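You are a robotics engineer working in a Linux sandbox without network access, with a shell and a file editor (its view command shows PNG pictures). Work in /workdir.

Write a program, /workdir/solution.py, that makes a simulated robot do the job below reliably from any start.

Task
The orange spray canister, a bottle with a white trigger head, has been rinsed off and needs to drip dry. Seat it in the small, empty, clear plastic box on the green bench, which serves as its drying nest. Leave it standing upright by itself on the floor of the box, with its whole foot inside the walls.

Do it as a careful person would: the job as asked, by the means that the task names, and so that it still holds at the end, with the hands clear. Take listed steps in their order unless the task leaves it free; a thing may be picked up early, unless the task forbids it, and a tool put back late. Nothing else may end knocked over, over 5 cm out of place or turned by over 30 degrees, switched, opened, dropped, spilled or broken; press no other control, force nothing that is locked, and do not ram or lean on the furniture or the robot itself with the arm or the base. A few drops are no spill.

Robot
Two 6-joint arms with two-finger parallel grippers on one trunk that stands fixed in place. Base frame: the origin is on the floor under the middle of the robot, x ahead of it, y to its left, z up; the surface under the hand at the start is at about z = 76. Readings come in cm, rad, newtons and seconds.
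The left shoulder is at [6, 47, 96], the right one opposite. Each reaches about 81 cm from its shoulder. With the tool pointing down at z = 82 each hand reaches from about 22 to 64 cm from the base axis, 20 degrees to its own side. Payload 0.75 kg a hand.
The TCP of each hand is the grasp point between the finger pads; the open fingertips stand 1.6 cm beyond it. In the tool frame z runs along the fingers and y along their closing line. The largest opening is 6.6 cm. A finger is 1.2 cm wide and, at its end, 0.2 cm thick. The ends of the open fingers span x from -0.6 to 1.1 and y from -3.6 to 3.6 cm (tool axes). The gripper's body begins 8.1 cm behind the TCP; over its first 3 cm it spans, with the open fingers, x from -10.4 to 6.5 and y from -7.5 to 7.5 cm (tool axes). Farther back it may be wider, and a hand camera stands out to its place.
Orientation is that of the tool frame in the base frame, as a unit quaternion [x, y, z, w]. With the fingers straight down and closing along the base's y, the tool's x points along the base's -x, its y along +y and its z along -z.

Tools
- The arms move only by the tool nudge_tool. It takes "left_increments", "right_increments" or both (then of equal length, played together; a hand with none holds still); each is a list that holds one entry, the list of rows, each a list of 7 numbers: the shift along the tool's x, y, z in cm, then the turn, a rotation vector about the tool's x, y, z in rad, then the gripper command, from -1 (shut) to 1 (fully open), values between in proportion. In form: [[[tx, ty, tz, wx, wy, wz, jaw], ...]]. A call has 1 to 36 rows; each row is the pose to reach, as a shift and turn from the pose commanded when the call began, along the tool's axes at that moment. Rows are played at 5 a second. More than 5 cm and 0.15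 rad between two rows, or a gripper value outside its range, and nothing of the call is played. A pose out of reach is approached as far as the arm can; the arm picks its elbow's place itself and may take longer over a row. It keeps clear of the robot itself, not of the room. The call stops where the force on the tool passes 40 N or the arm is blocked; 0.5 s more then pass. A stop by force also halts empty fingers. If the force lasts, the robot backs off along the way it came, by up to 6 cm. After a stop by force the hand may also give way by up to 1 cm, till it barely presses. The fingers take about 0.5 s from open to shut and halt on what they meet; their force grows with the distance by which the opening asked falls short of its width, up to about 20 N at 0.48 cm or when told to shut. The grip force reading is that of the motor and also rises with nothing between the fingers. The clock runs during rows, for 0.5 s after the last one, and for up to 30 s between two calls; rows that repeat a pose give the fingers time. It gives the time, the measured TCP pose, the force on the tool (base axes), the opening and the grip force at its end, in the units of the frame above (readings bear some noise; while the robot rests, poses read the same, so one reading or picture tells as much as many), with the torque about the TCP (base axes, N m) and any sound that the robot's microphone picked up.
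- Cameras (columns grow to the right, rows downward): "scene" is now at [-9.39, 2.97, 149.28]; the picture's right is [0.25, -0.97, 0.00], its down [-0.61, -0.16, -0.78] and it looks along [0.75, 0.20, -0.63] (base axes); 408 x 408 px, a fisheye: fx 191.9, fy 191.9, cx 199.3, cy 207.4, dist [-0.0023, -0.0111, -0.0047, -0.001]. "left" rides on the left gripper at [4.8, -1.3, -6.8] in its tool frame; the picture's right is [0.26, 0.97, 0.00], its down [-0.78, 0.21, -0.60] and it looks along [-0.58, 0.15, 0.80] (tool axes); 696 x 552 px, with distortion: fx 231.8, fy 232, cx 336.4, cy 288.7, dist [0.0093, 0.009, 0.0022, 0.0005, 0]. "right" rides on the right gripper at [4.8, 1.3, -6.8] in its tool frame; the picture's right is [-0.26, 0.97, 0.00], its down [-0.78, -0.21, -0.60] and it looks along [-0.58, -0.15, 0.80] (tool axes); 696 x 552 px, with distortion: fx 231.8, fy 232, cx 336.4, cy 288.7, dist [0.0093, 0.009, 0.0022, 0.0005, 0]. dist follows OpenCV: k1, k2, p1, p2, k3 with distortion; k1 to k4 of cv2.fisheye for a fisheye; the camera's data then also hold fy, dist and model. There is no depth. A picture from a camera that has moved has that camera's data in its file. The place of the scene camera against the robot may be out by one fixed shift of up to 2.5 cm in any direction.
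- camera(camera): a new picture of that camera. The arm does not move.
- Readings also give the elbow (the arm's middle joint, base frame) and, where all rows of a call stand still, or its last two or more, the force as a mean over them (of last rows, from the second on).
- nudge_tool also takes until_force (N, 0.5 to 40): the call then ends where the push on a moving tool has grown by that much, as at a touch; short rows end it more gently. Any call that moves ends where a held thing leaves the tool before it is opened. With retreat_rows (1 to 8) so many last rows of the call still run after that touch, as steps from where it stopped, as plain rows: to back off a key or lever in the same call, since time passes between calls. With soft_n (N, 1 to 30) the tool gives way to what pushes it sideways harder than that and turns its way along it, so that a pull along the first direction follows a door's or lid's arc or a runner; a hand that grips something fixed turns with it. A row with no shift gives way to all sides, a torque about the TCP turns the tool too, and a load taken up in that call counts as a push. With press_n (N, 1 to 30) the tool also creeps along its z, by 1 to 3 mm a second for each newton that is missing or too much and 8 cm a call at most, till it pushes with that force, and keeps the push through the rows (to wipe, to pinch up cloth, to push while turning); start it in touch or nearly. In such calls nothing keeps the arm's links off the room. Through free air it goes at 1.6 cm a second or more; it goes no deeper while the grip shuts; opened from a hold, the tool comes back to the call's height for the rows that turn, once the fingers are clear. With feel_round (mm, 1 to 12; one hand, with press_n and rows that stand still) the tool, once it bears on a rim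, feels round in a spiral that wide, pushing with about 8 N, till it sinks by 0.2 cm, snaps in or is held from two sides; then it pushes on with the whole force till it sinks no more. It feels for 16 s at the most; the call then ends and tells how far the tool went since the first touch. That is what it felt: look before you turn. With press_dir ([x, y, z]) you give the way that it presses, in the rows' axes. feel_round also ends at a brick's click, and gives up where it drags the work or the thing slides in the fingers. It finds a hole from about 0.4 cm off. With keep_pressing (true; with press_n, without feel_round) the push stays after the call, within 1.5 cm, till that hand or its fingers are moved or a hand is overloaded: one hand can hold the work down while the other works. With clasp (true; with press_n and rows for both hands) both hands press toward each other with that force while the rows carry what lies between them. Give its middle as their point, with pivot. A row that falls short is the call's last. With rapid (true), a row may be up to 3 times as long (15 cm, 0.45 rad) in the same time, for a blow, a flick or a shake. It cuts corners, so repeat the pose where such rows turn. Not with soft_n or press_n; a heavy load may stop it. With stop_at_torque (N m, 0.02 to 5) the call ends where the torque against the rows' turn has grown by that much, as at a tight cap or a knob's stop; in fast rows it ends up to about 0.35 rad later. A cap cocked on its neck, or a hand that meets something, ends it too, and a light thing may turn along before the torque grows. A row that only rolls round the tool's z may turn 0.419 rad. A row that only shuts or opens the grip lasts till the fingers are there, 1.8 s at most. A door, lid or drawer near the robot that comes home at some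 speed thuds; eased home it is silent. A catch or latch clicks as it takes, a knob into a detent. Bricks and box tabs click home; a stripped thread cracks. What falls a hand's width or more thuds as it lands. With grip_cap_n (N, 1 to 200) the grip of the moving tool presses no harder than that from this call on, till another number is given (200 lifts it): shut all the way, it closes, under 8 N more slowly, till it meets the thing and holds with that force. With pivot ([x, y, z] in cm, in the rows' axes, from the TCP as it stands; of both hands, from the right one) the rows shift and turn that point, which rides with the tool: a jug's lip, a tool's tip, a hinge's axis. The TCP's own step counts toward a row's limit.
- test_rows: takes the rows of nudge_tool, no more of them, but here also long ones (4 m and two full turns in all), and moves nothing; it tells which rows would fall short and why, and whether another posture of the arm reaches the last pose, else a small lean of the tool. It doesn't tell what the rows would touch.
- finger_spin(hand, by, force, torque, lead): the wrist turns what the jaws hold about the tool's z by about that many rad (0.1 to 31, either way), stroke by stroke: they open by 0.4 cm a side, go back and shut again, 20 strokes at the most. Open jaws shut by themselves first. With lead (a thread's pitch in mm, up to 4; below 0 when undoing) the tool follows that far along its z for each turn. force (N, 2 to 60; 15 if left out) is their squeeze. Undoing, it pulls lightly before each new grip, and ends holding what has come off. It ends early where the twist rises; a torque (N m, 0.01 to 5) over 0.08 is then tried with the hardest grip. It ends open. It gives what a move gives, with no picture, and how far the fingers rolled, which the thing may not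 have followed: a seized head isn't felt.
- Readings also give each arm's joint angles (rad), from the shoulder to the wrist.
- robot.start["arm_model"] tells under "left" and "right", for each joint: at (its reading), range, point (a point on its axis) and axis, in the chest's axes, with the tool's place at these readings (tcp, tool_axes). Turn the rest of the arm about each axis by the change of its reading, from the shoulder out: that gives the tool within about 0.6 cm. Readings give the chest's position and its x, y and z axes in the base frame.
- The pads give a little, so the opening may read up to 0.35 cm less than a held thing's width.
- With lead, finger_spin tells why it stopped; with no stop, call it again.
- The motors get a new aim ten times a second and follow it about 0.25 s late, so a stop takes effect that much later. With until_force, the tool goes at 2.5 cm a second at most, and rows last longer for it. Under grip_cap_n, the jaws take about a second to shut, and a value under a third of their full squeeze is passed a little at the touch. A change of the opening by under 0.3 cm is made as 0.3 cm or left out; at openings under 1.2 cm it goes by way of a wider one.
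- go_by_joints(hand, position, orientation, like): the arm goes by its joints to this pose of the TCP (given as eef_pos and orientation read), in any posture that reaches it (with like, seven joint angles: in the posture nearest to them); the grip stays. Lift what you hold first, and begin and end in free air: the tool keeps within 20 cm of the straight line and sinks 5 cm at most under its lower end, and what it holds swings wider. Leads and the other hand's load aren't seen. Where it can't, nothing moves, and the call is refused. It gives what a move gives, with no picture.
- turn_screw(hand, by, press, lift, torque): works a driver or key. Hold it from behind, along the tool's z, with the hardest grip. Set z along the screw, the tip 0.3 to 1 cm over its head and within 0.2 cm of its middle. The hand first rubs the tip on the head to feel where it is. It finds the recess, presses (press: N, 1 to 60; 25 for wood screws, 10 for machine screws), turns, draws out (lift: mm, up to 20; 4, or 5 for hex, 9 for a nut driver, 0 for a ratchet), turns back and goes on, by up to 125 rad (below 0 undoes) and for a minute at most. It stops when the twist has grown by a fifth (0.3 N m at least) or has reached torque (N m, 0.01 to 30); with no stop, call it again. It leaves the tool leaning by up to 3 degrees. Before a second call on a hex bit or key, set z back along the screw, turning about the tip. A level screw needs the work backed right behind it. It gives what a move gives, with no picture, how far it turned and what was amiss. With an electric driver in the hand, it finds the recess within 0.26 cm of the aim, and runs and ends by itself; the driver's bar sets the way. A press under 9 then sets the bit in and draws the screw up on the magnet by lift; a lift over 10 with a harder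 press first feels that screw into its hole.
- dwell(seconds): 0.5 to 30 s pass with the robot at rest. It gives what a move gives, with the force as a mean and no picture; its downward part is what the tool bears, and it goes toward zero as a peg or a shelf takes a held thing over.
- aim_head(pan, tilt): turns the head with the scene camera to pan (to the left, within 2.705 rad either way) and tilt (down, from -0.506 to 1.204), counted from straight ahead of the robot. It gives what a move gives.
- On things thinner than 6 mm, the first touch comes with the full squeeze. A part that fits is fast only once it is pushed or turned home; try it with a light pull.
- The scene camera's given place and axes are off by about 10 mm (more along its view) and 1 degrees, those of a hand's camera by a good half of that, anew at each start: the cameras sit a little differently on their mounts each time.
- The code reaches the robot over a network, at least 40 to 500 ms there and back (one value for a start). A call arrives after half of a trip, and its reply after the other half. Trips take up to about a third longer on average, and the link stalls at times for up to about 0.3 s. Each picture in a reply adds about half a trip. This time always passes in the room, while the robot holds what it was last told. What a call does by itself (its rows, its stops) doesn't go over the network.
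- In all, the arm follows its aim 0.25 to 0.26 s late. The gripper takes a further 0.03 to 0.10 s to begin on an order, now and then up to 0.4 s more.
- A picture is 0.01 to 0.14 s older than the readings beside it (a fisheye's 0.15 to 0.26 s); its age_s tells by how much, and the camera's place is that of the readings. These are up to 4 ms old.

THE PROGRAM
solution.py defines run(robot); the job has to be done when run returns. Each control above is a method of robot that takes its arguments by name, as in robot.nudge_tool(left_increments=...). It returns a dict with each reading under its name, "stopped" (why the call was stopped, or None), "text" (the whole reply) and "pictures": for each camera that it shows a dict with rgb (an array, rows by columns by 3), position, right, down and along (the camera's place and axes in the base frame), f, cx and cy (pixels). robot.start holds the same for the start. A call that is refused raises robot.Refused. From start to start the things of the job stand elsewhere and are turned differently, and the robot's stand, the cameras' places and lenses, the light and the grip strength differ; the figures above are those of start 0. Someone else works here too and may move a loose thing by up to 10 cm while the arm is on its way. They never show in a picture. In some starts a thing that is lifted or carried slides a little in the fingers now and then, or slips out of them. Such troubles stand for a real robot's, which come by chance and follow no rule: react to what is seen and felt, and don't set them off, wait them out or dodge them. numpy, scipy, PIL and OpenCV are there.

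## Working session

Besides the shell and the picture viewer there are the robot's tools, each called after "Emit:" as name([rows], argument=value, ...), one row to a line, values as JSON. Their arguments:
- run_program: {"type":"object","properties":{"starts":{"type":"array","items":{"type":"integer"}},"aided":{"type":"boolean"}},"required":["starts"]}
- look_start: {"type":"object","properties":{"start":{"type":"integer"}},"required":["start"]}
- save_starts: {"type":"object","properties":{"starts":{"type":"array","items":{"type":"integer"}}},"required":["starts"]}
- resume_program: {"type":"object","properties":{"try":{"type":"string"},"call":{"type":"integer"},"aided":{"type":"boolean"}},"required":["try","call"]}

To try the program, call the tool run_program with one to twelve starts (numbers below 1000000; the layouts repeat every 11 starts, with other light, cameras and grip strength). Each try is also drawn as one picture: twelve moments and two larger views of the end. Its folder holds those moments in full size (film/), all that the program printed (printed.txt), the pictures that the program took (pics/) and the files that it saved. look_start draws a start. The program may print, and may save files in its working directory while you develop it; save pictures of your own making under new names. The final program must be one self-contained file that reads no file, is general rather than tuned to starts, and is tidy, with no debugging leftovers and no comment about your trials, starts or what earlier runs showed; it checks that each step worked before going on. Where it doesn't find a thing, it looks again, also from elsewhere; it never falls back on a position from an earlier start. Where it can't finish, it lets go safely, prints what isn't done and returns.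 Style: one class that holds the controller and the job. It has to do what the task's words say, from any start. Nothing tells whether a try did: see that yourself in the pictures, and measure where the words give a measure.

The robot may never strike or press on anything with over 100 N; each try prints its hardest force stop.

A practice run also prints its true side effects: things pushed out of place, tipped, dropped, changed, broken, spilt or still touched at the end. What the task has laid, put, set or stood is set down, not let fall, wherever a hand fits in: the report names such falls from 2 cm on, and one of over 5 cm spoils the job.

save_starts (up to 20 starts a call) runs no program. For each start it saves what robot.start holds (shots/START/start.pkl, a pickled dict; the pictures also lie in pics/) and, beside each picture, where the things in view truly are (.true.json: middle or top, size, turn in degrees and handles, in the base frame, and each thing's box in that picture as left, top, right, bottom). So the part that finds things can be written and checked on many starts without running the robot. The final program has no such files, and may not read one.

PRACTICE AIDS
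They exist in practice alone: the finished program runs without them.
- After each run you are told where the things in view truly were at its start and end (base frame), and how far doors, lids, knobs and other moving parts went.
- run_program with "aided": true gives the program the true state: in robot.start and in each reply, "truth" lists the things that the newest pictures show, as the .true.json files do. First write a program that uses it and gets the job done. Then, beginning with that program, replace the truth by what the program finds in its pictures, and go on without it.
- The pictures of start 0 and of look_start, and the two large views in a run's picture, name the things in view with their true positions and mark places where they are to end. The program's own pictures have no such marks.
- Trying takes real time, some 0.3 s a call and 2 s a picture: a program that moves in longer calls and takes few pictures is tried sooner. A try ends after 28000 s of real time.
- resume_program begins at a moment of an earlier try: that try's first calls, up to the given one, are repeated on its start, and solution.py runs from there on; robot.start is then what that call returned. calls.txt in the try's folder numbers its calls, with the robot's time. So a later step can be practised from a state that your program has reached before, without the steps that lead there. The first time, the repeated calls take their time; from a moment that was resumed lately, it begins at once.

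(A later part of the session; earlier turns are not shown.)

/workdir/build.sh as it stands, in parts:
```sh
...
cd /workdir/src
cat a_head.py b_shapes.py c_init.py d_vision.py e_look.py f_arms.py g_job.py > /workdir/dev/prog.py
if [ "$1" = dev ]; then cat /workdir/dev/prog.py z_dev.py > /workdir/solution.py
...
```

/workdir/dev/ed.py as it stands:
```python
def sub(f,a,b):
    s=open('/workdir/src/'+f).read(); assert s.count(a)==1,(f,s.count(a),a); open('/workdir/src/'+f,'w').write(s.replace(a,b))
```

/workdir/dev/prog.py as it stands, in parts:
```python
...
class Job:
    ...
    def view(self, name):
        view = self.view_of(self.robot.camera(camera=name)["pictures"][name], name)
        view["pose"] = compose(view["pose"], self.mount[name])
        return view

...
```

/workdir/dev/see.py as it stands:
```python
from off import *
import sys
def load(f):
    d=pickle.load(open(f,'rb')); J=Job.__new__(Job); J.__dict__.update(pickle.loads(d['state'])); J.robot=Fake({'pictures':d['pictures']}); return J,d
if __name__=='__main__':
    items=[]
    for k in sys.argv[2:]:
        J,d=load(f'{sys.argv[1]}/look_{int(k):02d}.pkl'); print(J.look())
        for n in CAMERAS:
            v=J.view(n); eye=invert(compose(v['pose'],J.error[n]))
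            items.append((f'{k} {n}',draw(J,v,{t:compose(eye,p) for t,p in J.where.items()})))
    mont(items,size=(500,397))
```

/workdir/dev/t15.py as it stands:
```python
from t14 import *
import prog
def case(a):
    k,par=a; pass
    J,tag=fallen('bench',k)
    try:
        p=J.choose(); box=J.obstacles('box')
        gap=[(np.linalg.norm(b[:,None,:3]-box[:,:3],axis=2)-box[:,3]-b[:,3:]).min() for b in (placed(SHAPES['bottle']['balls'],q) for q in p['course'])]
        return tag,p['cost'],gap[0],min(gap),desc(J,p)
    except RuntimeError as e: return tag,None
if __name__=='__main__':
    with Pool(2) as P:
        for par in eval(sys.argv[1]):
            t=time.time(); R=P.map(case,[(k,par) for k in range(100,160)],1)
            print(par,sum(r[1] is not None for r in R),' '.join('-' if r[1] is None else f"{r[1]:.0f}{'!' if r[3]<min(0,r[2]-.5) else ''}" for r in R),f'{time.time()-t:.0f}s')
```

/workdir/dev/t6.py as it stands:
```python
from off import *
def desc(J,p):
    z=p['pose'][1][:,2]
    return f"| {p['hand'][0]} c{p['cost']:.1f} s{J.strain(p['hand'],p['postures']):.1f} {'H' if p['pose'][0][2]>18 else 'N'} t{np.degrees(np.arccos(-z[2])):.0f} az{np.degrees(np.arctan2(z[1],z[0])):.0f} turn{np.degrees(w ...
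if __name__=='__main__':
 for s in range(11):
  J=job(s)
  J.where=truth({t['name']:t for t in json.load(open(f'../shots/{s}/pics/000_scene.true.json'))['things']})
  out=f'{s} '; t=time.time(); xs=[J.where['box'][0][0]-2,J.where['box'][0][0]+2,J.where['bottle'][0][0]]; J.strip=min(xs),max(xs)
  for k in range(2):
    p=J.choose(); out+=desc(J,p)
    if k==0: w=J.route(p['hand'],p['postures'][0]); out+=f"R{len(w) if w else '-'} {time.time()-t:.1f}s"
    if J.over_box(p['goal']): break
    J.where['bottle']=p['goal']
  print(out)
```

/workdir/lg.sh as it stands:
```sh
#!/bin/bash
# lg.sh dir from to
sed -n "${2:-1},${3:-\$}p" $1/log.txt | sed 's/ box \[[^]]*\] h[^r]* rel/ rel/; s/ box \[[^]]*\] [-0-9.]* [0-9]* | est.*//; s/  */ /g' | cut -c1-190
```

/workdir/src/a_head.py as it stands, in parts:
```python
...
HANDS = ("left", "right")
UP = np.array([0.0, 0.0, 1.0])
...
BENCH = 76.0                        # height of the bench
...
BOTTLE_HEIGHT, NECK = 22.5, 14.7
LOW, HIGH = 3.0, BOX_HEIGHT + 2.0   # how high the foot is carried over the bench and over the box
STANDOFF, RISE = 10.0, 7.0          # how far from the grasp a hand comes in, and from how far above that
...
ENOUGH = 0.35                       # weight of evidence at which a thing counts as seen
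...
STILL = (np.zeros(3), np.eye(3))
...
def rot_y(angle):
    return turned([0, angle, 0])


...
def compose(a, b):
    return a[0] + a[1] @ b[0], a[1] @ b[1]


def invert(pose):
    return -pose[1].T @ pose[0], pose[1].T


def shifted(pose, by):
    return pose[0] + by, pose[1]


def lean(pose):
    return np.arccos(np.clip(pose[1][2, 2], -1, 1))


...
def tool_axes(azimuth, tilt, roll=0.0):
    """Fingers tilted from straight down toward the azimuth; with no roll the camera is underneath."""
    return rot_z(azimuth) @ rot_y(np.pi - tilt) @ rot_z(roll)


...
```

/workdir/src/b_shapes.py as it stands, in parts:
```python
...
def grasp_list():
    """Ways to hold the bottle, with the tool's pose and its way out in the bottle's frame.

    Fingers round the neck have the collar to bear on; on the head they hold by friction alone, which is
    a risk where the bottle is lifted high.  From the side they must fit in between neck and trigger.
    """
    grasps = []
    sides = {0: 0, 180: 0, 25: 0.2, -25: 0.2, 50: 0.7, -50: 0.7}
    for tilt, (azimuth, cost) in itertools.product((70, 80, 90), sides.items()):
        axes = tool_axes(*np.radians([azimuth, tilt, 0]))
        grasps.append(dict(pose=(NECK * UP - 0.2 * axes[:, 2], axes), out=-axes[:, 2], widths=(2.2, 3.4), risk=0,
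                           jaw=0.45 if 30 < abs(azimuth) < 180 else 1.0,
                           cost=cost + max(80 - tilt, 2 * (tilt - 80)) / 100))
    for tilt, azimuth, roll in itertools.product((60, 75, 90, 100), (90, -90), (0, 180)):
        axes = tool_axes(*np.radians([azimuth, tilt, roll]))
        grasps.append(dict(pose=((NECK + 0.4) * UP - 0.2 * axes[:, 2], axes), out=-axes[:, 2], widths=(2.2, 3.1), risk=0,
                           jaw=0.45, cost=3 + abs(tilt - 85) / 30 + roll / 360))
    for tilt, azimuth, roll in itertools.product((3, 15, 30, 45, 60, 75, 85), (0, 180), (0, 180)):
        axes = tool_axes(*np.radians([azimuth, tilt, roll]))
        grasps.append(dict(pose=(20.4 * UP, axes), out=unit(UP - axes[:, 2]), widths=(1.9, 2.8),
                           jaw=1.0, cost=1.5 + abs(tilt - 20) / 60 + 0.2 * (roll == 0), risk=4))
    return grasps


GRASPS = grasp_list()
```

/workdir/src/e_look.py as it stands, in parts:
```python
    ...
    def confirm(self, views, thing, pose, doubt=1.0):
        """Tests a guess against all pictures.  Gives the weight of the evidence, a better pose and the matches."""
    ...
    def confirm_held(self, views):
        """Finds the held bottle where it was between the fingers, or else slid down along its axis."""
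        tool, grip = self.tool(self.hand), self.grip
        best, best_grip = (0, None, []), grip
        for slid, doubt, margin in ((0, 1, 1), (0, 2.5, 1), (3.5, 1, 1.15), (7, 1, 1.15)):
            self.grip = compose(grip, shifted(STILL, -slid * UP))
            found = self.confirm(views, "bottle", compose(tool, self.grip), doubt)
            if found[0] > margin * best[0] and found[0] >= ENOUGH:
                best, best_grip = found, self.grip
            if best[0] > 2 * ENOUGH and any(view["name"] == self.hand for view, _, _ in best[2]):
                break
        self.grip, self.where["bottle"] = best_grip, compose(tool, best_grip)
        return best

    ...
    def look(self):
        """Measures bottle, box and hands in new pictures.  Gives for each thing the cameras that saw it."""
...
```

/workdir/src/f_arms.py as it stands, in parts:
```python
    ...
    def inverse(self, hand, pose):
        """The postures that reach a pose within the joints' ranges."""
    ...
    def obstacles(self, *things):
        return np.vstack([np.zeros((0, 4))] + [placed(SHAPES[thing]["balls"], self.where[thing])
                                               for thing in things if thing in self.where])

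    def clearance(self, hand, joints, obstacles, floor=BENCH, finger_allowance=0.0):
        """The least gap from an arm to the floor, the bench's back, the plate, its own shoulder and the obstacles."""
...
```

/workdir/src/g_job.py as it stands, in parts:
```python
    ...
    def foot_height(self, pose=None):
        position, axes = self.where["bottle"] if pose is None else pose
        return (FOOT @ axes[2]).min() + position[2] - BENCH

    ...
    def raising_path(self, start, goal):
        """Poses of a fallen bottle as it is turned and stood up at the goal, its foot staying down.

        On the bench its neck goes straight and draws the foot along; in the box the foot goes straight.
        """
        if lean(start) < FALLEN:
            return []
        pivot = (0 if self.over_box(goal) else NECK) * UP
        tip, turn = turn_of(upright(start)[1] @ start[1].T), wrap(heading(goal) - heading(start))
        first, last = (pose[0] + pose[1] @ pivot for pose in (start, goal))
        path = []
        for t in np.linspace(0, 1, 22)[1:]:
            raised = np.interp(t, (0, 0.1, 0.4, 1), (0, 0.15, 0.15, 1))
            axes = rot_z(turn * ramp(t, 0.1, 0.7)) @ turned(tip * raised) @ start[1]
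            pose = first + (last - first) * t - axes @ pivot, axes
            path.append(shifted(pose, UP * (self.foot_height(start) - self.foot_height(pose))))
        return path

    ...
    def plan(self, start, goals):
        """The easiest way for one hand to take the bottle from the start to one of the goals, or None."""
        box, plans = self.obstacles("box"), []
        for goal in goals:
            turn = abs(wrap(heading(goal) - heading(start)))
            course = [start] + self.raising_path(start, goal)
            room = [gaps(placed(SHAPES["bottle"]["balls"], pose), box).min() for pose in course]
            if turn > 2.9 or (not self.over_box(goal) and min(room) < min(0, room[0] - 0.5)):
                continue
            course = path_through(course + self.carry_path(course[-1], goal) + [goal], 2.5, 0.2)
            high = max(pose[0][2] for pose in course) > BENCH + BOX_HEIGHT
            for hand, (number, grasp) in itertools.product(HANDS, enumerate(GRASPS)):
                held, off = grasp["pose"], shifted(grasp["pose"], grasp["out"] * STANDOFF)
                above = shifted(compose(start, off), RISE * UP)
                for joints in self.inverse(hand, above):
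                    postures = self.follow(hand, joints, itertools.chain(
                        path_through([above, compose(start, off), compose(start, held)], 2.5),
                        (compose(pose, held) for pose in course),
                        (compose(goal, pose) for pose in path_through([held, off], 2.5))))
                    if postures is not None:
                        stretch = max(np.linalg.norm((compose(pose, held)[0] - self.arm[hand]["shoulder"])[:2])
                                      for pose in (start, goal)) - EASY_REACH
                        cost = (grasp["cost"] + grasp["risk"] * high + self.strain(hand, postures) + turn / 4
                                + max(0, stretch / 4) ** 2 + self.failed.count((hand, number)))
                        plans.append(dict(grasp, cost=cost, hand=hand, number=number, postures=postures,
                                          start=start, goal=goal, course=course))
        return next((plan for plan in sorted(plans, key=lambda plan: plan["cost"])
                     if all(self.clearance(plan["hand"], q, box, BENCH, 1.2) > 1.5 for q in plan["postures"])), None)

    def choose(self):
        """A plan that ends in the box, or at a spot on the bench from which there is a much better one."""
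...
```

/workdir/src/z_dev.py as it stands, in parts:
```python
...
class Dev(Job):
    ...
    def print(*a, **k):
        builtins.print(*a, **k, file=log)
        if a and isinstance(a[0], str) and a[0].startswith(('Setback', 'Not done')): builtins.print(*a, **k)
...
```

```bash
cd /workdir; for r in 3 4; do echo == $r; n=$(grep -n "CYCLE" runs/021_start$r/log.txt | head -1 | cut -d: -f1);  m=$(grep -n "isn't to be seen" runs/021_start$r/log.txt | head -1 | cut -d: -f1); ./lg.sh runs/021_start$r $n $m | grep -v " [lr] J " | sed 's/ box\/.*//; s/ rel \[[^]]*\] h[-0-9]* l[0-9.]*//' | cut -c1-150 | awk '/^L/{printf "%s",$0; next} /^ bottle/{printf "%s",$0; next} {print}' | head -75; done
```

```text
== 3
CYCLE 0
L1 #20 15.1s bot/l:0.67(112) bot/r:0.69(78) bot/s:0.76(93) bottle [36.51 13.46 79.54] h73 l94.1  TRUE [47.0, 9.8, 78.2] yaw -110.0 tilt 95 foot 74.5
PLAN left cost 10.09 grasp [-0. 0.2 15.07] [ 0. -0.98 0.17] x [ 0. -0.17 -0.98] goal [41.68 2. 76. ] h0 l0.0 1.1s
 #24 l 2 t=47.0 [49.45 8.48 94.69] F[-1. 2. 2.] w=4.8 g=0.1 
L2 #27 1.6s bot/l:0.75(145) bot/r:0.79(106) bot/s:0.76(95) bottle [36.64 13.03 79.44] h68 l94.2  TRUE [47.0, 9.8, 78.2] yaw -110.0 tilt 95 foot 74.5
 #28 l 5 t=50.5 [49.21 9.29 85.88] F[ 25. -21. -2.] w=4.8 g=0.0 
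 #29 l 2 t=51.5 [49.37 9.17 87.41] F[-0. 0. -7.] w=4.8 g=0.1 
L3 #32 1.6s bot/l:0.78(170) bot/r:0.79(106) bot/s:0.78(96) bottle [36.35 12.54 79.53] h67 l94.9  TRUE [47.0, 9.8, 78.2] yaw -110.0 tilt 95 foot 74.5
 #33 l 4 t=54.6 [50.25 8.2 84.99] F[ 7. -5. 6.] w=4.8 g=0.1 
 #34 l 2 t=55.6 [49.58 8.43 81.66] F[-23. 19. -0.] w=4.8 g=0.0 
L4 #37 0.5s bot/l:0.74(192) bot/r:0.78(103) bot/s:0.70(79) bottle [36.45 12.62 79.53] h67 l95.1 tcp [-0.11 3.62 14.02] z [ 0.01 -0.99 0.17] TRUE [47.0, 9.8, 78.2] yaw -110.0 tilt 95 foot 74.5
 #38 l 3 t=57.6 [49.92 8.12 78.15] F[-20. 16. 3.] w=4.8 g=0.0 
 #39 l 1 t=58.4 [50.31 7.97 78.15] F[-16. 13. 2.] w=4.8 g=0.0 
L5 #42 0.5s bot/l:0.79(183) bot/r:0.75(95) bot/s:0.72(79) bottle [36.54 12.64 79.57] h67 l95.0 tcp [-0.24 0.17 15.02] z [-0.01 -0.98 0.18] TRUE [47.0, 9.8, 78.2] yaw -110.0 tilt 95 foot 74.5
 #43 l 7 t=61.1 [50.4 7.99 78.11] F[-5. 5. 5.] w=2.48 g=33.0 
 #44 l 9 t=63.6 [46.97 6.07 79.33] F[ 10. -12. -11.] w=2.48 g=32.3 
 #45 l 3 t=64.8 [47.22 6.19 80.81] F[ -1. 1. -12.] w=2.46 g=32.2 
 #46 l 2 t=65.7 [47.6 6.14 81.59] F[ 0. -2. -12.] w=2.46 g=32.3 
L6 #49 1.7s bot/l:0.78(158) bot/r:0.63(89) bot/s:0.65(68) bottle [37.4 16.61 78.77] h43 l78.2 tcp [-0.04 -0.18 15.29] z [-0.04 -0.99 0.1 ] TRUE [45.4, 8.9, 80.8] yaw -137.0 tilt 78 foot 75.8
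 #50 l 14 t=71.0 [45.49 3.26 90.27] F[ 17. -13. -10.] w=2.46 g=31.9 
 #51 l 2 t=72.0 [44.71 3.45 90.14] F[ 19. -13. -7.] w=2.46 g=31.8 
L7 #54 1.9s bot/l:0.74(153) bot/r:0.62(111) bot/s:0.61(63) bottle [42.93 12.68 77.67] h4 l38.0 tcp [-0.04 -0.42 15.35] z [-0.05 -1. -0.07] TRUE [44.3, 5.5, 86.3] yaw -178.0 tilt 37 foot 75.4
 #55 l 13 t=77.3 [42.21 2.14 94.49] F[ 4. -3. 0.] w=2.46 g=31.6 
 #56 l 2 t=78.3 [41.89 2.28 92.62] F[-2. -0. -0.] w=2.46 g=31.6 
L8 #59 1.5s bot/l:0.63(137) bot/r:0.73(228) bot/s:0.67(81) bottle [40.57 1.87 76.33] h-5 l1.9 tcp [ 0.04 -0.5 15.39] z [-0.05 -1. -0.07] TRUE [40.6, 1.5, 87.5] yaw 174.0 tilt 2 foot 76.1
 #60 l 3 t=81.2 [41.53 2.24 92.95] F[ 14. -8. -17.] w=2.46 g=31.6 
 #61 l 3 t=82.3 [41.38 1.92 95.29] F[ 17. -10. -15.] w=2.46 g=31.4 
L9 #64 1.5s bot/l:0.66(141) bot/r:0.78(251) bot/s:0.67(84) bottle [40.53 1.81 79.05] h-5 l0.5 tcp [ 0.03 -0.53 15.37] z [-0.05 -1. -0.07] TRUE [40.3, 1.2, 90.2] yaw 174.0 tilt 1 foot 78.9
 #65 l 2 t=85.0 [42.43 2.2 95.24] F[ 16. -10. -16.] w=2.46 g=31.3 
L10 #68 1.2s bot/l:0.65(141) bot/r:0.75(251) bot/s:0.63(76) bottle [41.75 2. 79.04] h-0 l1.0 tcp [ 0.01 -0.53 15.42] z [-0.05 -1. -0.07] TRUE [41.4, 1.5, 90.2] yaw 179.0 tilt 1 foot 78.9
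 #69 l 7 t=88.4 [42.43 2.3 93.75] F[-3. 2. 1.] w=2.46 g=31.6 
L11 #72 1.3s bot/l:0.63(133) bot/r:0.78(249) bot/s:0.64(78) bottle [42.17 1.77 77.6 ] h0 l2.8 tcp [ 0.03 -0.51 15.38] z [-0.05 -1. -0.07] TRUE [41.4, 1.5, 88.8] yaw 179.0 tilt 3 foot 77.3
 #73 l 4 t=91.2 [42.45 2.37 92.34] F[-9. 6. 7.] w=2.46 g=31.3 
L12 #76 1.6s bot/l:0.63(134) bot/r:0.73(222) bot/s:0.63(75) bottle [42.23 1.87 76.18] h0 l2.7 tcp [ 0.01 -0.48 15.36] z [-0.05 -1. -0.05] TRUE [41.4, 1.5, 87.4] yaw 179.0 tilt 3 foot 75.9
 #77 l 1 t=93.8 [42.48 2.37 92.33] F[ 3. -2. 7.] w=2.46 g=31.1 
 #78 l 7 t=95.8 [42.47 2.46 91.97] F[ 4. -2. 3.] w=4.9 g=0.1 
 #79 l 12 t=99.3 [42.67 11.35 96.72] F[ 9. -3. -16.] w=4.88 g=5.9 
L13 #82 8.8s bot/r:0.79(180) bot/s:0.64(72) bottle [41.89 16.45 78.15] h-17 l15.5  TRUE [42.2, 13.6, 89.5] yaw 163.0 tilt 16 foot 77.2
PLAN left cost 0.32 grasp [-0.2 0. 14.73] [ 0.98 0. -0.17] x [-0.17 0. -0.98] goal [41.68 1. 76. ] h-90 l0.0 7.7s
Setback: the left hand was stopped: stopped (left hand): the held thing left the tool; the commanded pose is now the measured one
L14 #87 14.4s bottle [41.89 16.45 78.15] h-17 l15.5  TRUE [42.9, 6.8, 117.3] yaw 163.0 tilt 5 foot 105.6
 #88 r 9 t=135.2 [ 46.03 -19.5 105.64] F[-2. 1. -9.] w=6.6 g=0.1 
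L15 #93 15.6s bottle [41.89 16.45 78.15] h-17 l15.5  TRUE [42.7, 7.5, 116.5] yaw 166.0 tilt 4 foot 105.0
 #94 l 1 t=153.9 [ 42.15 7.09 124.02] F[-2. 1. -5.] w=4.68 g=0.1 
Setback: the left hand was stopped: stopped (left hand): the held thing left the tool; the commanded pose is now the measured one
L16 #100 13.3s bot/l:0.60(61) bot/r:0.47(51) bot/s:0.66(79) bottle [45.43 24.17 79.45] h142 l82.5  TRUE [54.3, 30.9, 78.9] yaw -61.0 tilt 89 foot 74.6
PLAN left cost 0.23 grasp [ 0.2 -0. 14.73] [-0.98 0. -0.17] x [ 0.17 -0. -0.98] goal [41.22 2. 76. ] h90 l0.0 2.1s
 #103 l 2 t=178.1 [54.5 39.93 92.1 ] F[-2. -1. 4.] w=6.56 g=0.0 
L17 #106 2.3s bot/l:0.57(99) bot/r:0.78(87) bot/s:0.57(74) bottle [46.61 22.88 78.73] h125 l87.7  TRUE [54.6, 30.2, 79.0] yaw -60.0 tilt 88 foot 75.8
Setback: the bottle isn't where it was
L18 #109 2.3s bot/l:0.49(88) bot/r:0.79(84) bot/s:0.56(73) bottle [46.19 23.1 78.31] h124 l87.7  TRUE [54.6, 30.2, 79.0] yaw -60.0 tilt 88 foot 75.8
PLAN left cost 6.80 grasp [-0. 0.2 15.07] [ 0. -0.98 0.17] x [ 0. -0.17 -0.98] goal [41.22 1. 76. ] h0 l0.0 1.5s
 #113 l 2 t=189.8 [57.45 29.41 95.02] F[10. -4. 7.] w=4.76 g=0.1 
L19 #116 2.0s bot/l:0.78(146) bot/r:0.78(82) bot/s:0.55(71) bottle [45.73 23.59 78.6 ] h125 l87.7  TRUE [54.6, 30.2, 79.0] yaw -60.0 tilt 88 foot 75.8
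 #117 l 5 t=193.6 [56.46 29.71 89.05] F[ 5. -2. 6.] w=4.76 g=0.0 
L20 #120 2.0s bot/l:0.76(154) bot/r:0.77(81) bot/s:0.55(71) bottle [45.89 23.74 78.66] h125 l87.7  TRUE [54.6, 30.2, 79.0] yaw -60.0 tilt 88 foot 75.8
 #121 l 5 t=197.3 [57.28 31.32 82.7 ] F[ 6. -2. 6.] w=4.76 g=0.1 
L21 #124 1.4s bot/l:0.58(154) bot/r:0.76(79) bot/s:0.56(71) bottle [46.05 23.84 78.72] h125 l87.5 tcp [ 0.21 3.89 14.12] z [ 0.01 -0.98 0.18] TRUE [54.6, 30.2, 79.0] yaw -60.0 tilt 88 foot 75.8
 #125 l 3 t=200.1 [57.83 31.98 79.24] F[-16. 3. 10.] w=4.72 g=0.1 
 #126 l 1 t=200.8 [58.26 31.78 79.31] F[-22. 6. 12.] w=4.72 g=0.0 
 #127 l 1 t=201.7 [58.63 31.99 79.09] F[-10. 5. 8.] w=4.8 g=1.3 
L22 #130 1.3s bot/l:0.68(159) bot/r:0.75(73) bot/s:0.48(58) bottle [46.12 23.91 78.78] h126 l87.7 tcp [-0.12 0.18 15.4 ] z [-0.01 -0.98 0.18] TRUE [54.6, 30.2, 79.0] yaw -60.0 tilt 88 foot 75.8
 #131 l 7 t=205.5 [58.93 32.2 79.09] F[-4. 1. 10.] w=3.0 g=33.0 
 #132 l 16 t=209.2 [52.19 21.32 79.6 ] F[ 19. -11. -10.] w=3.0 g=32.3 
 #133 l 4 t=210.6 [52.93 21.71 81.55] F[ -3. 1. -14.] w=3.0 g=31.9 
 #134 l 2 t=211.6 [53.42 21.65 82.33] F[ -3. 2. -11.] w=3.0 g=32.6 
L23 #137 0.9s bot/l:0.73(150) bot/r:0.72(73) bot/s:0.68(63) bottle [39.25 26.1 78.54] h74 l76.6 tcp [-0.07 0.1 15.93] z [ 0. -0.99 0.16] TRUE [49.5, 23.1, 81.3] yaw -109.0 tilt 75 foot 75.6
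 #138 l 21 t=217.4 [47.42 10.51 92.25] F[-16. 8. -1.] w=3.0 g=32.4 
 #139 l 3 t=218.6 [47.36 9.98 92.03] F[ 12. -10. 10.] w=2.98 g=32.4 
 #140 l 3 t=219.8 [47.46 10.11 91.93] F[ 9. -12. 22.] w=2.92 g=30.2 
L24 #143 4.5s bot/l:0.33(65) bot/r:0.66(119) bot/s:0.60(62) bottle [46.76 17.48 77.85] h7 l30.1 tcp [ 0.04 0.18 15.84] z [ 0. -1. 0.09] TRUE [47.0, 11.4, 87.0] yaw -177.0 tilt 28 foot 75.7
 #144 l 14 t=228.1 [42.66 3.96 89.79] F[-2. 15. 20.] w=2.54 g=31.6 
 #145 l 4 t=229.5 [40.64 1.28 90.31] F[-11. 11. 5.] w=2.52 g=31.2 
 #146 l 3 t=230.6 [41.1 1.26 90.6 ] F[-8. 6. -6.] w=2.52 g=30.6 
L25 #149 4.7s bottle [39.91 0.86 74.74] h-1 l2.3 tcp [ 0.04 0.18 15.84] z [ 0. -1. 0.09] TRUE [39.8, 2.5, 86.2] yaw 168.0 tilt 37 foot 75.1
== 4
CYCLE 0
L1 #23 14.6s bot/l:0.75(128) bot/r:0.63(67) bot/s:0.54(73) bottle [39.67 29.17 78.64] h-49 l88.5  TRUE [48.0, 35.3, 78.7] yaw 130.0 tilt 89 foot 75.9
PLAN left cost 5.94 grasp [-0. -0.2 15.1] [0. 1. 0.] x [ 0. 0. -1.] goal [34.12 19.48 76. ] h180 l0.0 1.4s
 #27 l 2 t=58.3 [50.77 38.58 95.68] F[-10. 2. 0.] w=4.76 g=0.0 
L2 #30 1.7s bot/l:0.80(150) bot/r:0.72(98) bot/s:0.54(73) bottle [38.79 28.93 78.74] h-50 l89.0  TRUE [48.0, 35.3, 78.7] yaw 130.0 tilt 89 foot 75.9
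 #31 l 5 t=63.2 [50.03 38.36 89.82] F[ 3. -0. 6.] w=4.76 g=0.0 
L3 #34 1.7s bot/l:0.78(151) bot/r:0.74(101) bot/s:0.54(73) bottle [38.94 28.93 78.62] h-51 l88.8  TRUE [48.0, 35.3, 78.7] yaw 130.0 tilt 89 foot 75.9
 #35 l 5 t=67.8 [49.97 38.48 82.91] F[ 3. -2. 5.] w=4.76 g=0.1 
L4 #38 1.2s bot/l:0.74(169) bot/r:0.70(95) bot/s:0.47(62) bottle [38.91 28.94 78.58] h-50 l89.3 tcp [-0.29 -4.13 14.99] z [0.01 1. 0.01] TRUE [48.0, 35.3, 78.7] yaw 130.0 tilt 89 foot 75.9
 #39 l 3 t=71.6 [49.97 38.61 78.64] F[-13. 3. 4.] w=4.76 g=0.0 
 #40 l 1 t=72.6 [50.2 38.47 78.72] F[-12. 3. 2.] w=4.76 g=0.0 
 #41 l 1 t=73.6 [50.28 38.27 78.78] F[-11. 3. -0.] w=4.76 g=0.0 
L5 #44 0.8s bot/l:0.74(185) bot/r:0.75(97) bot/s:0.54(65) bottle [38.99 28.93 78.56] h-50 l89.9 tcp [ 0.03 -0.02 14.99] z [0.01 1. 0.01] TRUE [48.0, 35.3, 78.7] yaw 130.0 tilt 89 foot 75.9
 #45 l 7 t=78.8 [50.36 38.17 78.83] F[-3. 1. 0.] w=2.57 g=21.0 
 #46 l 16 t=83.4 [45.39 31.9 82.1 ] F[-3. 1. -1.] w=0.0 g=16.5 stopped in row 16 (left hand): the held thing left the tool; the commanded pose is now 
Setback: the left hand was stopped: stopped in row 16 (left hand): the held thing left the tool; the commanded pose is now the measured one
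 #47 l 1 t=84.4 [45.4 31.91 82.11] F[-2. 1. -1.] w=0.0 g=16.2 
 #48 l 7 t=86.8 [45.44 31.89 82.11] F[ 2. -0. 1.] w=4.9 g=0.0 
 #49 l 12 t=90.0 [43.21 32.46 96.8 ] F[ 1. -0. -8.] w=4.9 g=0.1 
L6 #52 13.7s bot/l:0.80(149) bot/r:0.77(96) bot/s:0.68(78) bottle [31.9 32.25 78.23] h-88 l86.6  TRUE [42.7, 31.0, 79.0] yaw 91.0 tilt 88 foot 75.7
PLAN left cost 6.56 grasp [-0. -0.2 15.1] [0. 1. 0.] x [ 0. 0. -1.] goal [33.73 19.06 76. ] h180 l0.0 1.4s
L7 #57 1.8s bot/l:0.79(149) bot/r:0.76(94) bot/s:0.68(78) bottle [31.98 32.32 78.37] h-88 l86.3  TRUE [42.7, 31.0, 79.0] yaw 91.0 tilt 88 foot 75.7
 #58 l 5 t=113.2 [45.94 32.12 89.89] F[ 2. -1. 6.] w=4.9 g=0.0 
L8 #61 1.7s bot/l:0.76(148) bot/r:0.76(94) bot/s:0.69(79) bottle [32.04 32.33 78.42] h-88 l86.5  TRUE [42.7, 31.0, 79.0] yaw 91.0 tilt 88 foot 75.7
 #62 l 5 t=118.0 [46.09 32.36 83.27] F[ 3. -2. 5.] w=4.9 g=0.1 
L9 #65 0.6s bot/l:0.78(178) bot/r:0.79(96) bot/s:0.66(75) bottle [31.98 32.22 78.42] h-88 l86.9 tcp [-0.24 -4.06 14.98] z [ 0.01 1. -0. ] TRUE [42.7, 31.0, 79.0] yaw 91.0 tilt 88 foot 75.7
 #66 l 3 t=121.2 [46.38 32.35 79.38] F[-1. 0. 5.] w=4.9 g=0.0 
L10 #69 0.7s bot/l:0.78(190) bot/r:0.75(87) bot/s:0.61(68) bottle [31.98 32.16 78.45] h-88 l86.9 tcp [-0.11 -0.19 15.05] z [-0.01 1. -0. ] TRUE [42.7, 31.0, 79.0] yaw 91.0 tilt 88 foot 75.7
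 #70 l 7 t=125.3 [46.43 32.35 79.13] F[-5. 2. 3.] w=2.52 g=21.1 
 #71 l 14 t=128.9 [41.69 27.66 81.01] F[14. -9. -8.] w=2.52 g=20.8 
 #72 l 2 t=130.1 [42.02 28.03 82.18] F[ 12. -9. -10.] w=2.52 g=20.8 
L11 #75 0.7s bot/l:0.76(169) bot/r:0.72(102) bot/s:0.57(56) bottle [30.66 36.44 78.22] h-121 l73.6 tcp [ 0.13 0.08 15.06] z [-0.03 1. -0.02] TRUE [38.5, 29.0, 81.5] yaw 56.0 tilt 73 foot 75.5
 #76 l 14 t=135.5 [37.61 23.05 89.47] F[-6. 1. -5.] w=2.52 g=20.8 
L12 #79 1.9s bot/l:0.65(144) bot/r:0.60(109) bot/s:0.61(55) bottle [37.68 32.5 77.3 ] h-173 l35.8 tcp [ 0.09 0.27 15.15] z [-0.01 0.99 -0.16] TRUE [36.7, 25.9, 86.4] yaw 6.0 tilt 36 foot 75.6
 #80 l 14 t=142.2 [33.9 18.47 92. ] F[3. 0. 3.] w=2.76 g=21.2 
 #81 l 2 t=143.3 [33.46 18.34 91.98] F[ 8. -2. 7.] w=2.78 g=21.3 
L13 #84 6.1s bottle [34.66 18.5 76.62] h-179 l2.3 tcp [ 0.09 0.27 15.15] z [-0.01 0.99 -0.16] TRUE [32.6, 19.8, 87.0] yaw -2.0 tilt 27 foot 75.3
 #85 l 1 t=151.6 [33.27 18.32 91.96] F[ 5. -2. 8.] w=2.79 g=20.9 
L14 #88 6.2s bottle [34.39 18.43 76.59] h-179 l2.2 tcp [ 0.09 0.27 15.15] z [-0.01 0.99 -0.16] TRUE [32.5, 19.7, 86.9] yaw -2.0 tilt 28 foot 75.3
 #90 l 1 t=160.9 [33.2 18.28 91.92] F[ 3. -1. 5.] w=2.79 g=21.3 
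L15 #93 4.7s bottle [34.29 18.42 76.55] h-179 l2.0 tcp [ 0.09 0.27 15.15] z [-0.01 0.99 -0.16] TRUE [32.4, 19.7, 86.9] yaw -2.0 tilt 28 foot 75.3
 #98 l 1 t=173.6 [33.16 18.24 91.88] F[ 3. -1. 6.] w=2.79 g=21.3 
L16 #101 4.9s bottle [34.12 18.39 76.5 ] h-180 l1.7 tcp [ 0.09 0.27 15.15] z [-0.01 0.99 -0.16] TRUE [32.4, 19.7, 86.9] yaw -3.0 tilt 28 foot 75.3
Setback: the held bottle or the box under it isn't to be seen
```

```bash
cd /workdir/dev; python3 see.py ../runs/021_start3 12 13
```

```text
{'bottle': {'left', 'right', 'scene'}, 'box': {'right', 'scene'}}
{'bottle': {'right', 'scene'}, 'box': {'right', 'scene'}}
```

View /workdir/pics/m.png

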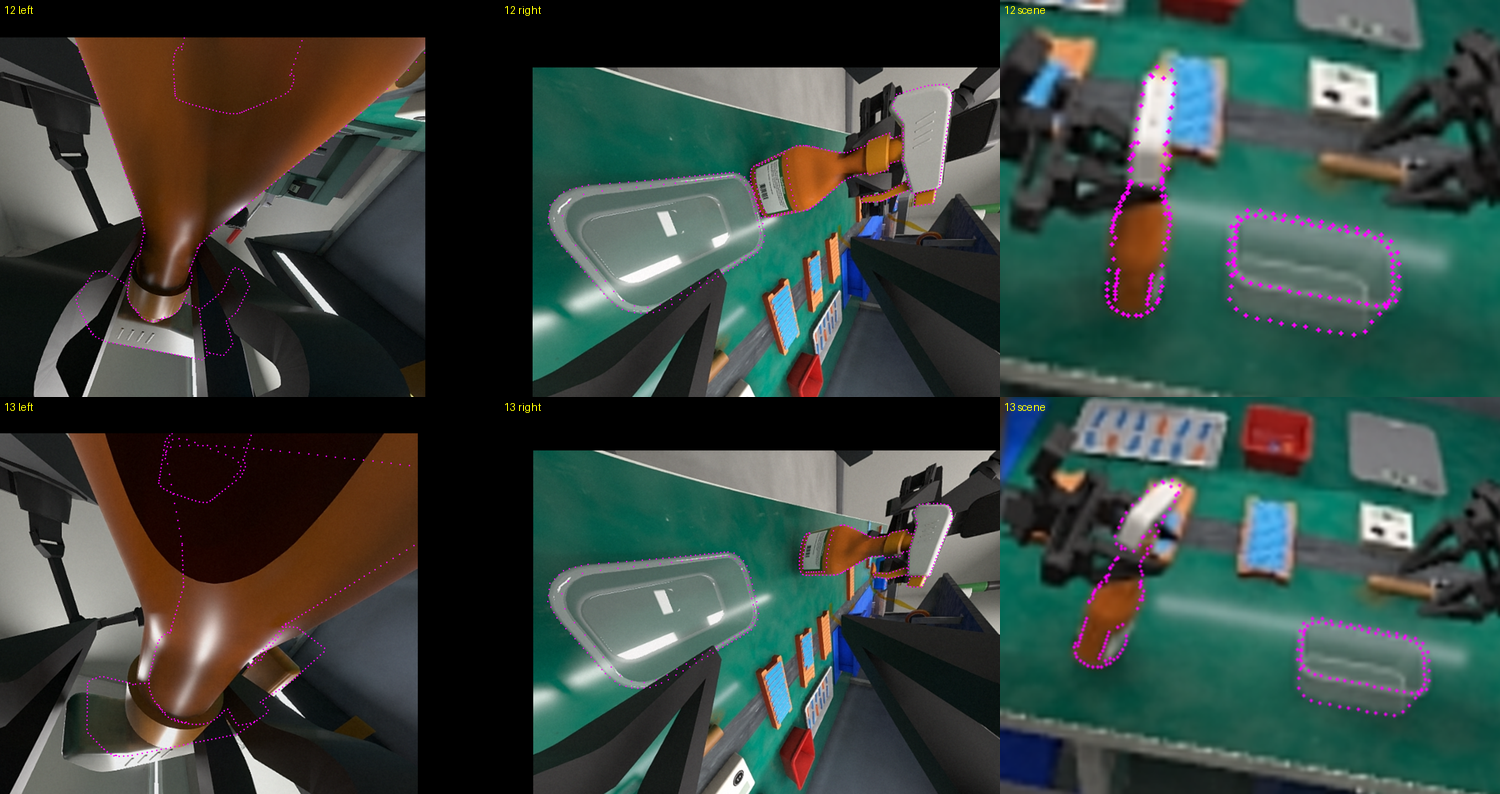

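```bash
cd /workdir/dev; python3 - <<'E'
from ed import sub
sub('b_shapes.py','''itertools.product((60, 75, 90, 100), (90, -90), (0, 180)):
        axes = tool_axes(*np.radians([azimuth, tilt, roll]))
        grasps.append(dict(pose=((NECK + 0.4) * UP - 0.2 * axes[:, 2], axes), out=-axes[:, 2], widths=(2.2, 3.1), risk=0,
                           jaw=0.45, cost=3 + abs(tilt - 85) / 30 + roll / 360))''','''itertools.product((65, 78, 90, 100), (77, -77), (0, 180)):
        axes = tool_axes(*np.radians([azimuth, tilt, roll]))
        grasps.append(dict(pose=((NECK + (120 - tilt) / 100) * UP - 0.2 * axes[:, 2], axes), out=-axes[:, 2],
                           widths=(2.2, 3.1), jaw=0.3, cost=6 + abs(tilt - 85) / 30 + roll / 360, risk=0))''')
sub('g_job.py','''UP * (self.foot_height(start) - self.foot_height(pose))))''','''UP * (self.foot_height(start) + LOW * raised - self.foot_height(pose))))''')
sub('g_job.py','''        """Poses of a fallen bottle as it is turned and stood up at the goal, its foot staying down.''','''        """Poses of a fallen bottle as it is turned and brought upright over the goal, its foot staying low.''')
sub('e_look.py','''        """Finds the held bottle where it was between the fingers, or else slid down along its axis."""''','''        """Finds the held bottle where it was between the fingers, or else slid down or swung round between them."""''')
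sub('e_look.py','''        for slid, doubt, margin in ((0, 1, 1), (0, 2.5, 1), (3.5, 1, 1.15), (7, 1, 1.15)):
            self.grip = compose(grip, shifted(STILL, -slid * UP))
            found = self.confirm(views, "bottle", compose(tool, self.grip), doubt)
            if found[0] > margin * best[0] and found[0] >= ENOUGH:''','''        for slid, swung, doubt in ((0, 0, 1), (0, 0, 2.5), (3.5, 0, 1), (7, 0, 1),
                                   (0, 0.4, 1), (0, -0.4, 1), (0, 0.8, 1), (0, -0.8, 1)):
            self.grip = compose((np.zeros(3), rot_y(swung)), compose(grip, shifted(STILL, -slid * UP)))
            found = self.confirm(views, "bottle", compose(tool, self.grip), doubt)
            if found[0] > (1.15 if slid or swung else 1) * best[0] and found[0] >= ENOUGH:''')
E
cd ..; ./build.sh dev; cd dev; cat one.py; python3 one.py ../runs/021_start4 13 14; python3 one.py ../runs/021_start3 25; python3 t15.py "[0]"; cat > t16.py <<'E'
from see import *
from t6 import desc
J,d=load(sys.argv[1]); J.look(); J.strip=J.strip if J.strip[0]<99 else (31,35); start=J.where['bottle']; print(start[0],start[1][:,2],J.strip)
for hand in HANDS:
  for g in GRASPS:
    if g['cost']<6: continue
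    w=compose(start,g['pose'])
    if w[1][2,2]>0: continue
    off=shifted(g['pose'],g['out']*STANDOFF); above=shifted(compose(start,off),RISE*UP)
    print(hand,round(g['cost'],2),[round(J.clearance(hand,q,J.obstacles('box'),BENCH,1.2),1) for q in J.inverse(hand,w)],len(J.inverse(hand,above)))
print(desc(J,J.choose()))
E
python3 t16.py ../runs/021_start0/look_02.pkl 2>&1 | tail -22
```

```text
from see import *
for a in sys.argv[2:]:
    J,D=load(f'{sys.argv[1]}/look_{int(a):02d}.pkl'); last=[None]; fuse=J.fuse
    def spy(*a,**k):
        o=fuse(*a,**k); last[0]=o[1]; return o
    J.fuse=spy; t=time.process_time(); J.look(); b=D['truth']['g']
    print(a,f'{time.process_time()-t:.1f}s foot {J.foot_height()+76:.1f} true {b["foot_top_z"][0]} lean {np.degrees(lean(J.where["bottle"])):.0f}/{b["tilt"]}', invert(J.grip)[0] if J.grip is not None else '',' '.join(f"{th[:3]}/{v['name'][0]}:{q['share']:.2f}({q['count']})" for v,th,q in last[0]))
13 11.4s foot 76.1 true 75.3 lean 28/27 [-0.7  -0.88 15.71] bot/r:0.56(134) bot/s:0.60(60) box/r:0.80(78) box/s:0.81(88)
14 11.7s foot 76.5 true 75.3 lean 2/28 [ 0.09  0.27 15.15] box/r:0.81(79) box/s:0.79(85)
25 10.3s foot 75.9 true 75.1 lean 38/37 [ 0.66  1.01 15.86] bot/r:0.63(149) bot/s:0.65(70) box/r:0.77(104) box/s:0.61(65)
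0 0 - - - - - - - - - - - - - - - - - - - - - - - - - - - - - - - - - - - - - - - - - - - - - - - - - - - - - - - - - - - - 44s
[34.72 24.73 78.69] [ 0.9   0.44 -0.02] (np.float64(31.395170052598516), np.float64(35.395170052598516))
left 6.67 [np.float64(-3.4), np.float64(-3.4)] 1
left 7.17 [np.float64(-0.7), np.float64(-0.7)] 1
left 6.23 [np.float64(-1.6), np.float64(-1.6)] 2
left 6.73 [np.float64(1.4), np.float64(1.4)] 2
left 6.17 [np.float64(0.6)] 1
left 6.67 [np.float64(1.9)] 1
left 6.5 [np.float64(1.9)] 1
left 7.0 [np.float64(2.0)] 1
right 6.67 [] 0
right 7.17 [] 0
right 6.23 [] 0
right 6.73 [] 0
right 6.17 [] 0
right 6.67 [] 0
right 6.5 [] 0
right 7.0 [] 0
| l c9.3 s2.2 N t100 az77 turn-127 to[35. 29.] cl0.7 
```

```bash
cd /workdir/dev; python3 - <<'E'
from ed import sub
sub('g_job.py','''                     if all(self.clearance(plan["hand"], q, box, BENCH, 1.2) > 1.5 for q in plan["postures"])), None)''','''                     if all(self.clearance(plan["hand"], q, box, BENCH, 2.2 - plan["jaw"]) > 1.5
                            for q in plan["postures"])), None)''')
E
cd ..; ./build.sh dev; cd dev; cat > t17.py <<'E'
from see import *
for a in sys.argv[2:]:
    J,D=load(f'{sys.argv[1]}/look_{int(a):02d}.pkl'); conf=J.confirm; lock=J.lock_on
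    def lo(view,thing,*a):
        o=lock(view,thing,*a)
        if thing=='bottle': print(f"{view['name'][0]}{o[1]['share']:.2f}/{np.degrees(lean(compose(view['pose'],o[0]))):.0f}",end=' ')
        return o
    def spy(views,thing,pose,*a):
        o=conf(views,thing,pose,*a)
        if thing=='bottle': print(f"<- guess lean {np.degrees(lean(pose)):.0f} => w {o[0]:.2f} lean {np.degrees(lean(o[1])):.0f}",[v['name'][0] for v,_,_ in o[2]])
        return o
    J.confirm=spy; J.lock_on=lo; J.look(); print()
E
python3 t17.py ../runs/021_start4 14 15;  python3 t15.py "[0]"
```

```text
l0.22/3 r0.56/26 s0.42/28 <- guess lean 2 => w 0.00 lean 2 []
l0.18/3 r0.56/26 s0.52/36 <- guess lean 2 => w 0.00 lean 2 []
l0.04/3 r0.56/26 s0.39/31 <- guess lean 2 => w 0.00 lean 2 []
l0.03/3 r0.55/26 s0.54/36 <- guess lean 2 => w 0.07 lean 4 ['r']
l0.02/21 r0.55/26 s0.44/28 <- guess lean 22 => w 0.31 lean 26 ['r', 's']
l0.21/25 r0.20/33 s0.21/25 <- guess lean 24 => w 0.00 lean 24 []
l0.58/26 r0.55/29 s0.45/27 <- guess lean 44 => w 0.24 lean 37 ['r']
l0.04/47 r0.23/55 s0.18/34 <- guess lean 47 => w 0.00 lean 47 []

l0.22/3 r0.22/4 s0.49/30 <- guess lean 2 => w 0.00 lean 2 []
l0.47/19 r0.56/26 s0.52/28 <- guess lean 2 => w 0.00 lean 2 []
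l0.03/3 r0.54/25 s0.46/29 <- guess lean 2 => w 0.00 lean 2 []
l0.03/3 r0.55/27 s0.46/32 <- guess lean 2 => w 0.03 lean 3 ['r']
l0.02/22 r0.55/26 s0.45/29 <- guess lean 22 => w 0.25 lean 26 ['r', 's']
l0.03/24 r0.22/27 s0.27/10 <- guess lean 24 => w 0.00 lean 24 []
l0.08/46 r0.56/26 s0.56/29 <- guess lean 44 => w 0.48 lean 31 ['r', 's']
l0.04/47 r0.27/55 s0.20/45 <- guess lean 47 => w 0.00 lean 47 []

0 52 6 14 7 8 7 7 7 10 7 6 6 - 9 7 7 - - 8 7 - 7 - 7 6 7 7 12 6 9 7 7 6 7 11 - 8 7 7 7 12 - 10 7 8 6 7 11 7 7 7 7 8 7 8 8 7 14 - 7 7 81s
```

```bash
cd /workdir/dev; python3 - <<'E'
from ed import sub
sub('e_look.py','''            if found[0] > (1.15 if slid''','''            if swung and found[2]:
                self.grip = compose(invert(tool), found[1])
                found = max(found, self.confirm(views, "bottle", found[1]), key=lambda guess: guess[0])
            if found[0] > (1.15 if slid''')
E
cd ..; ./build.sh dev; cd dev; python3 one.py ../runs/021_start4 13 14 15 16 17 18;  python3 one.py ../runs/021_start3 24 25 26 27
```

```text
13 7.7s foot 75.9 true 75.3 lean 28/27 [-0.22 -0.44 16.01] bot/l:0.52(111) bot/r:0.55(132) bot/s:0.55(54) box/r:0.81(79) box/s:0.80(86)
14 12.1s foot 75.8 true 75.3 lean 28/28 [-0.5  -0.83 16.03] bot/r:0.56(133) bot/s:0.55(54) box/r:0.82(80) box/s:0.76(82)
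15 7.2s foot 75.9 true 75.3 lean 28/28 [-0.14 -0.49 15.87] bot/l:0.54(110) bot/r:0.56(133) bot/s:0.50(48) box/r:0.82(80) box/s:0.77(83)
16 7.7s foot 76.1 true 75.3 lean 30/28 [-0.16 -0.54 15.83] bot/l:0.52(114) bot/r:0.68(118) bot/s:0.50(49) box/r:0.67(46) box/s:0.71(77)
17 8.3s foot 76.1 true 75.3 lean 30/29 [-0.16 -0.62 15.76] bot/l:0.52(113) bot/r:0.68(118) bot/s:0.52(51) box/r:0.71(48) box/s:0.72(78)
18 13.6s foot 76.0 true 75.3 lean 30/29 [-0.77 -0.84 15.83] bot/r:0.67(116) bot/s:0.55(54) box/r:0.62(41) box/s:0.72(78)
24 11.3s foot 76.1 true 75.7 lean 29/28 [ 0.03  0.29 15.76] bot/l:0.68(144) bot/r:0.66(121) bot/s:0.61(65) box/r:0.79(107) box/s:0.62(66)
25 13.3s foot 76.2 true 75.1 lean 39/37 [ 0.73  0.68 15.92] bot/r:0.60(143) bot/s:0.66(70) box/r:0.77(104) box/s:0.62(66)
26 13.2s foot 76.1 true 75.2 lean 37/36 [ 0.68  0.6  16.02] bot/r:0.59(142) bot/s:0.64(68) box/r:0.78(105) box/s:0.60(64)
27 13.0s foot 76.5 true 75.2 lean 36/34 [ 0.7   0.45 15.81] bot/r:0.70(134) bot/s:0.66(73) box/r:0.60(66) box/s:0.64(67)
```

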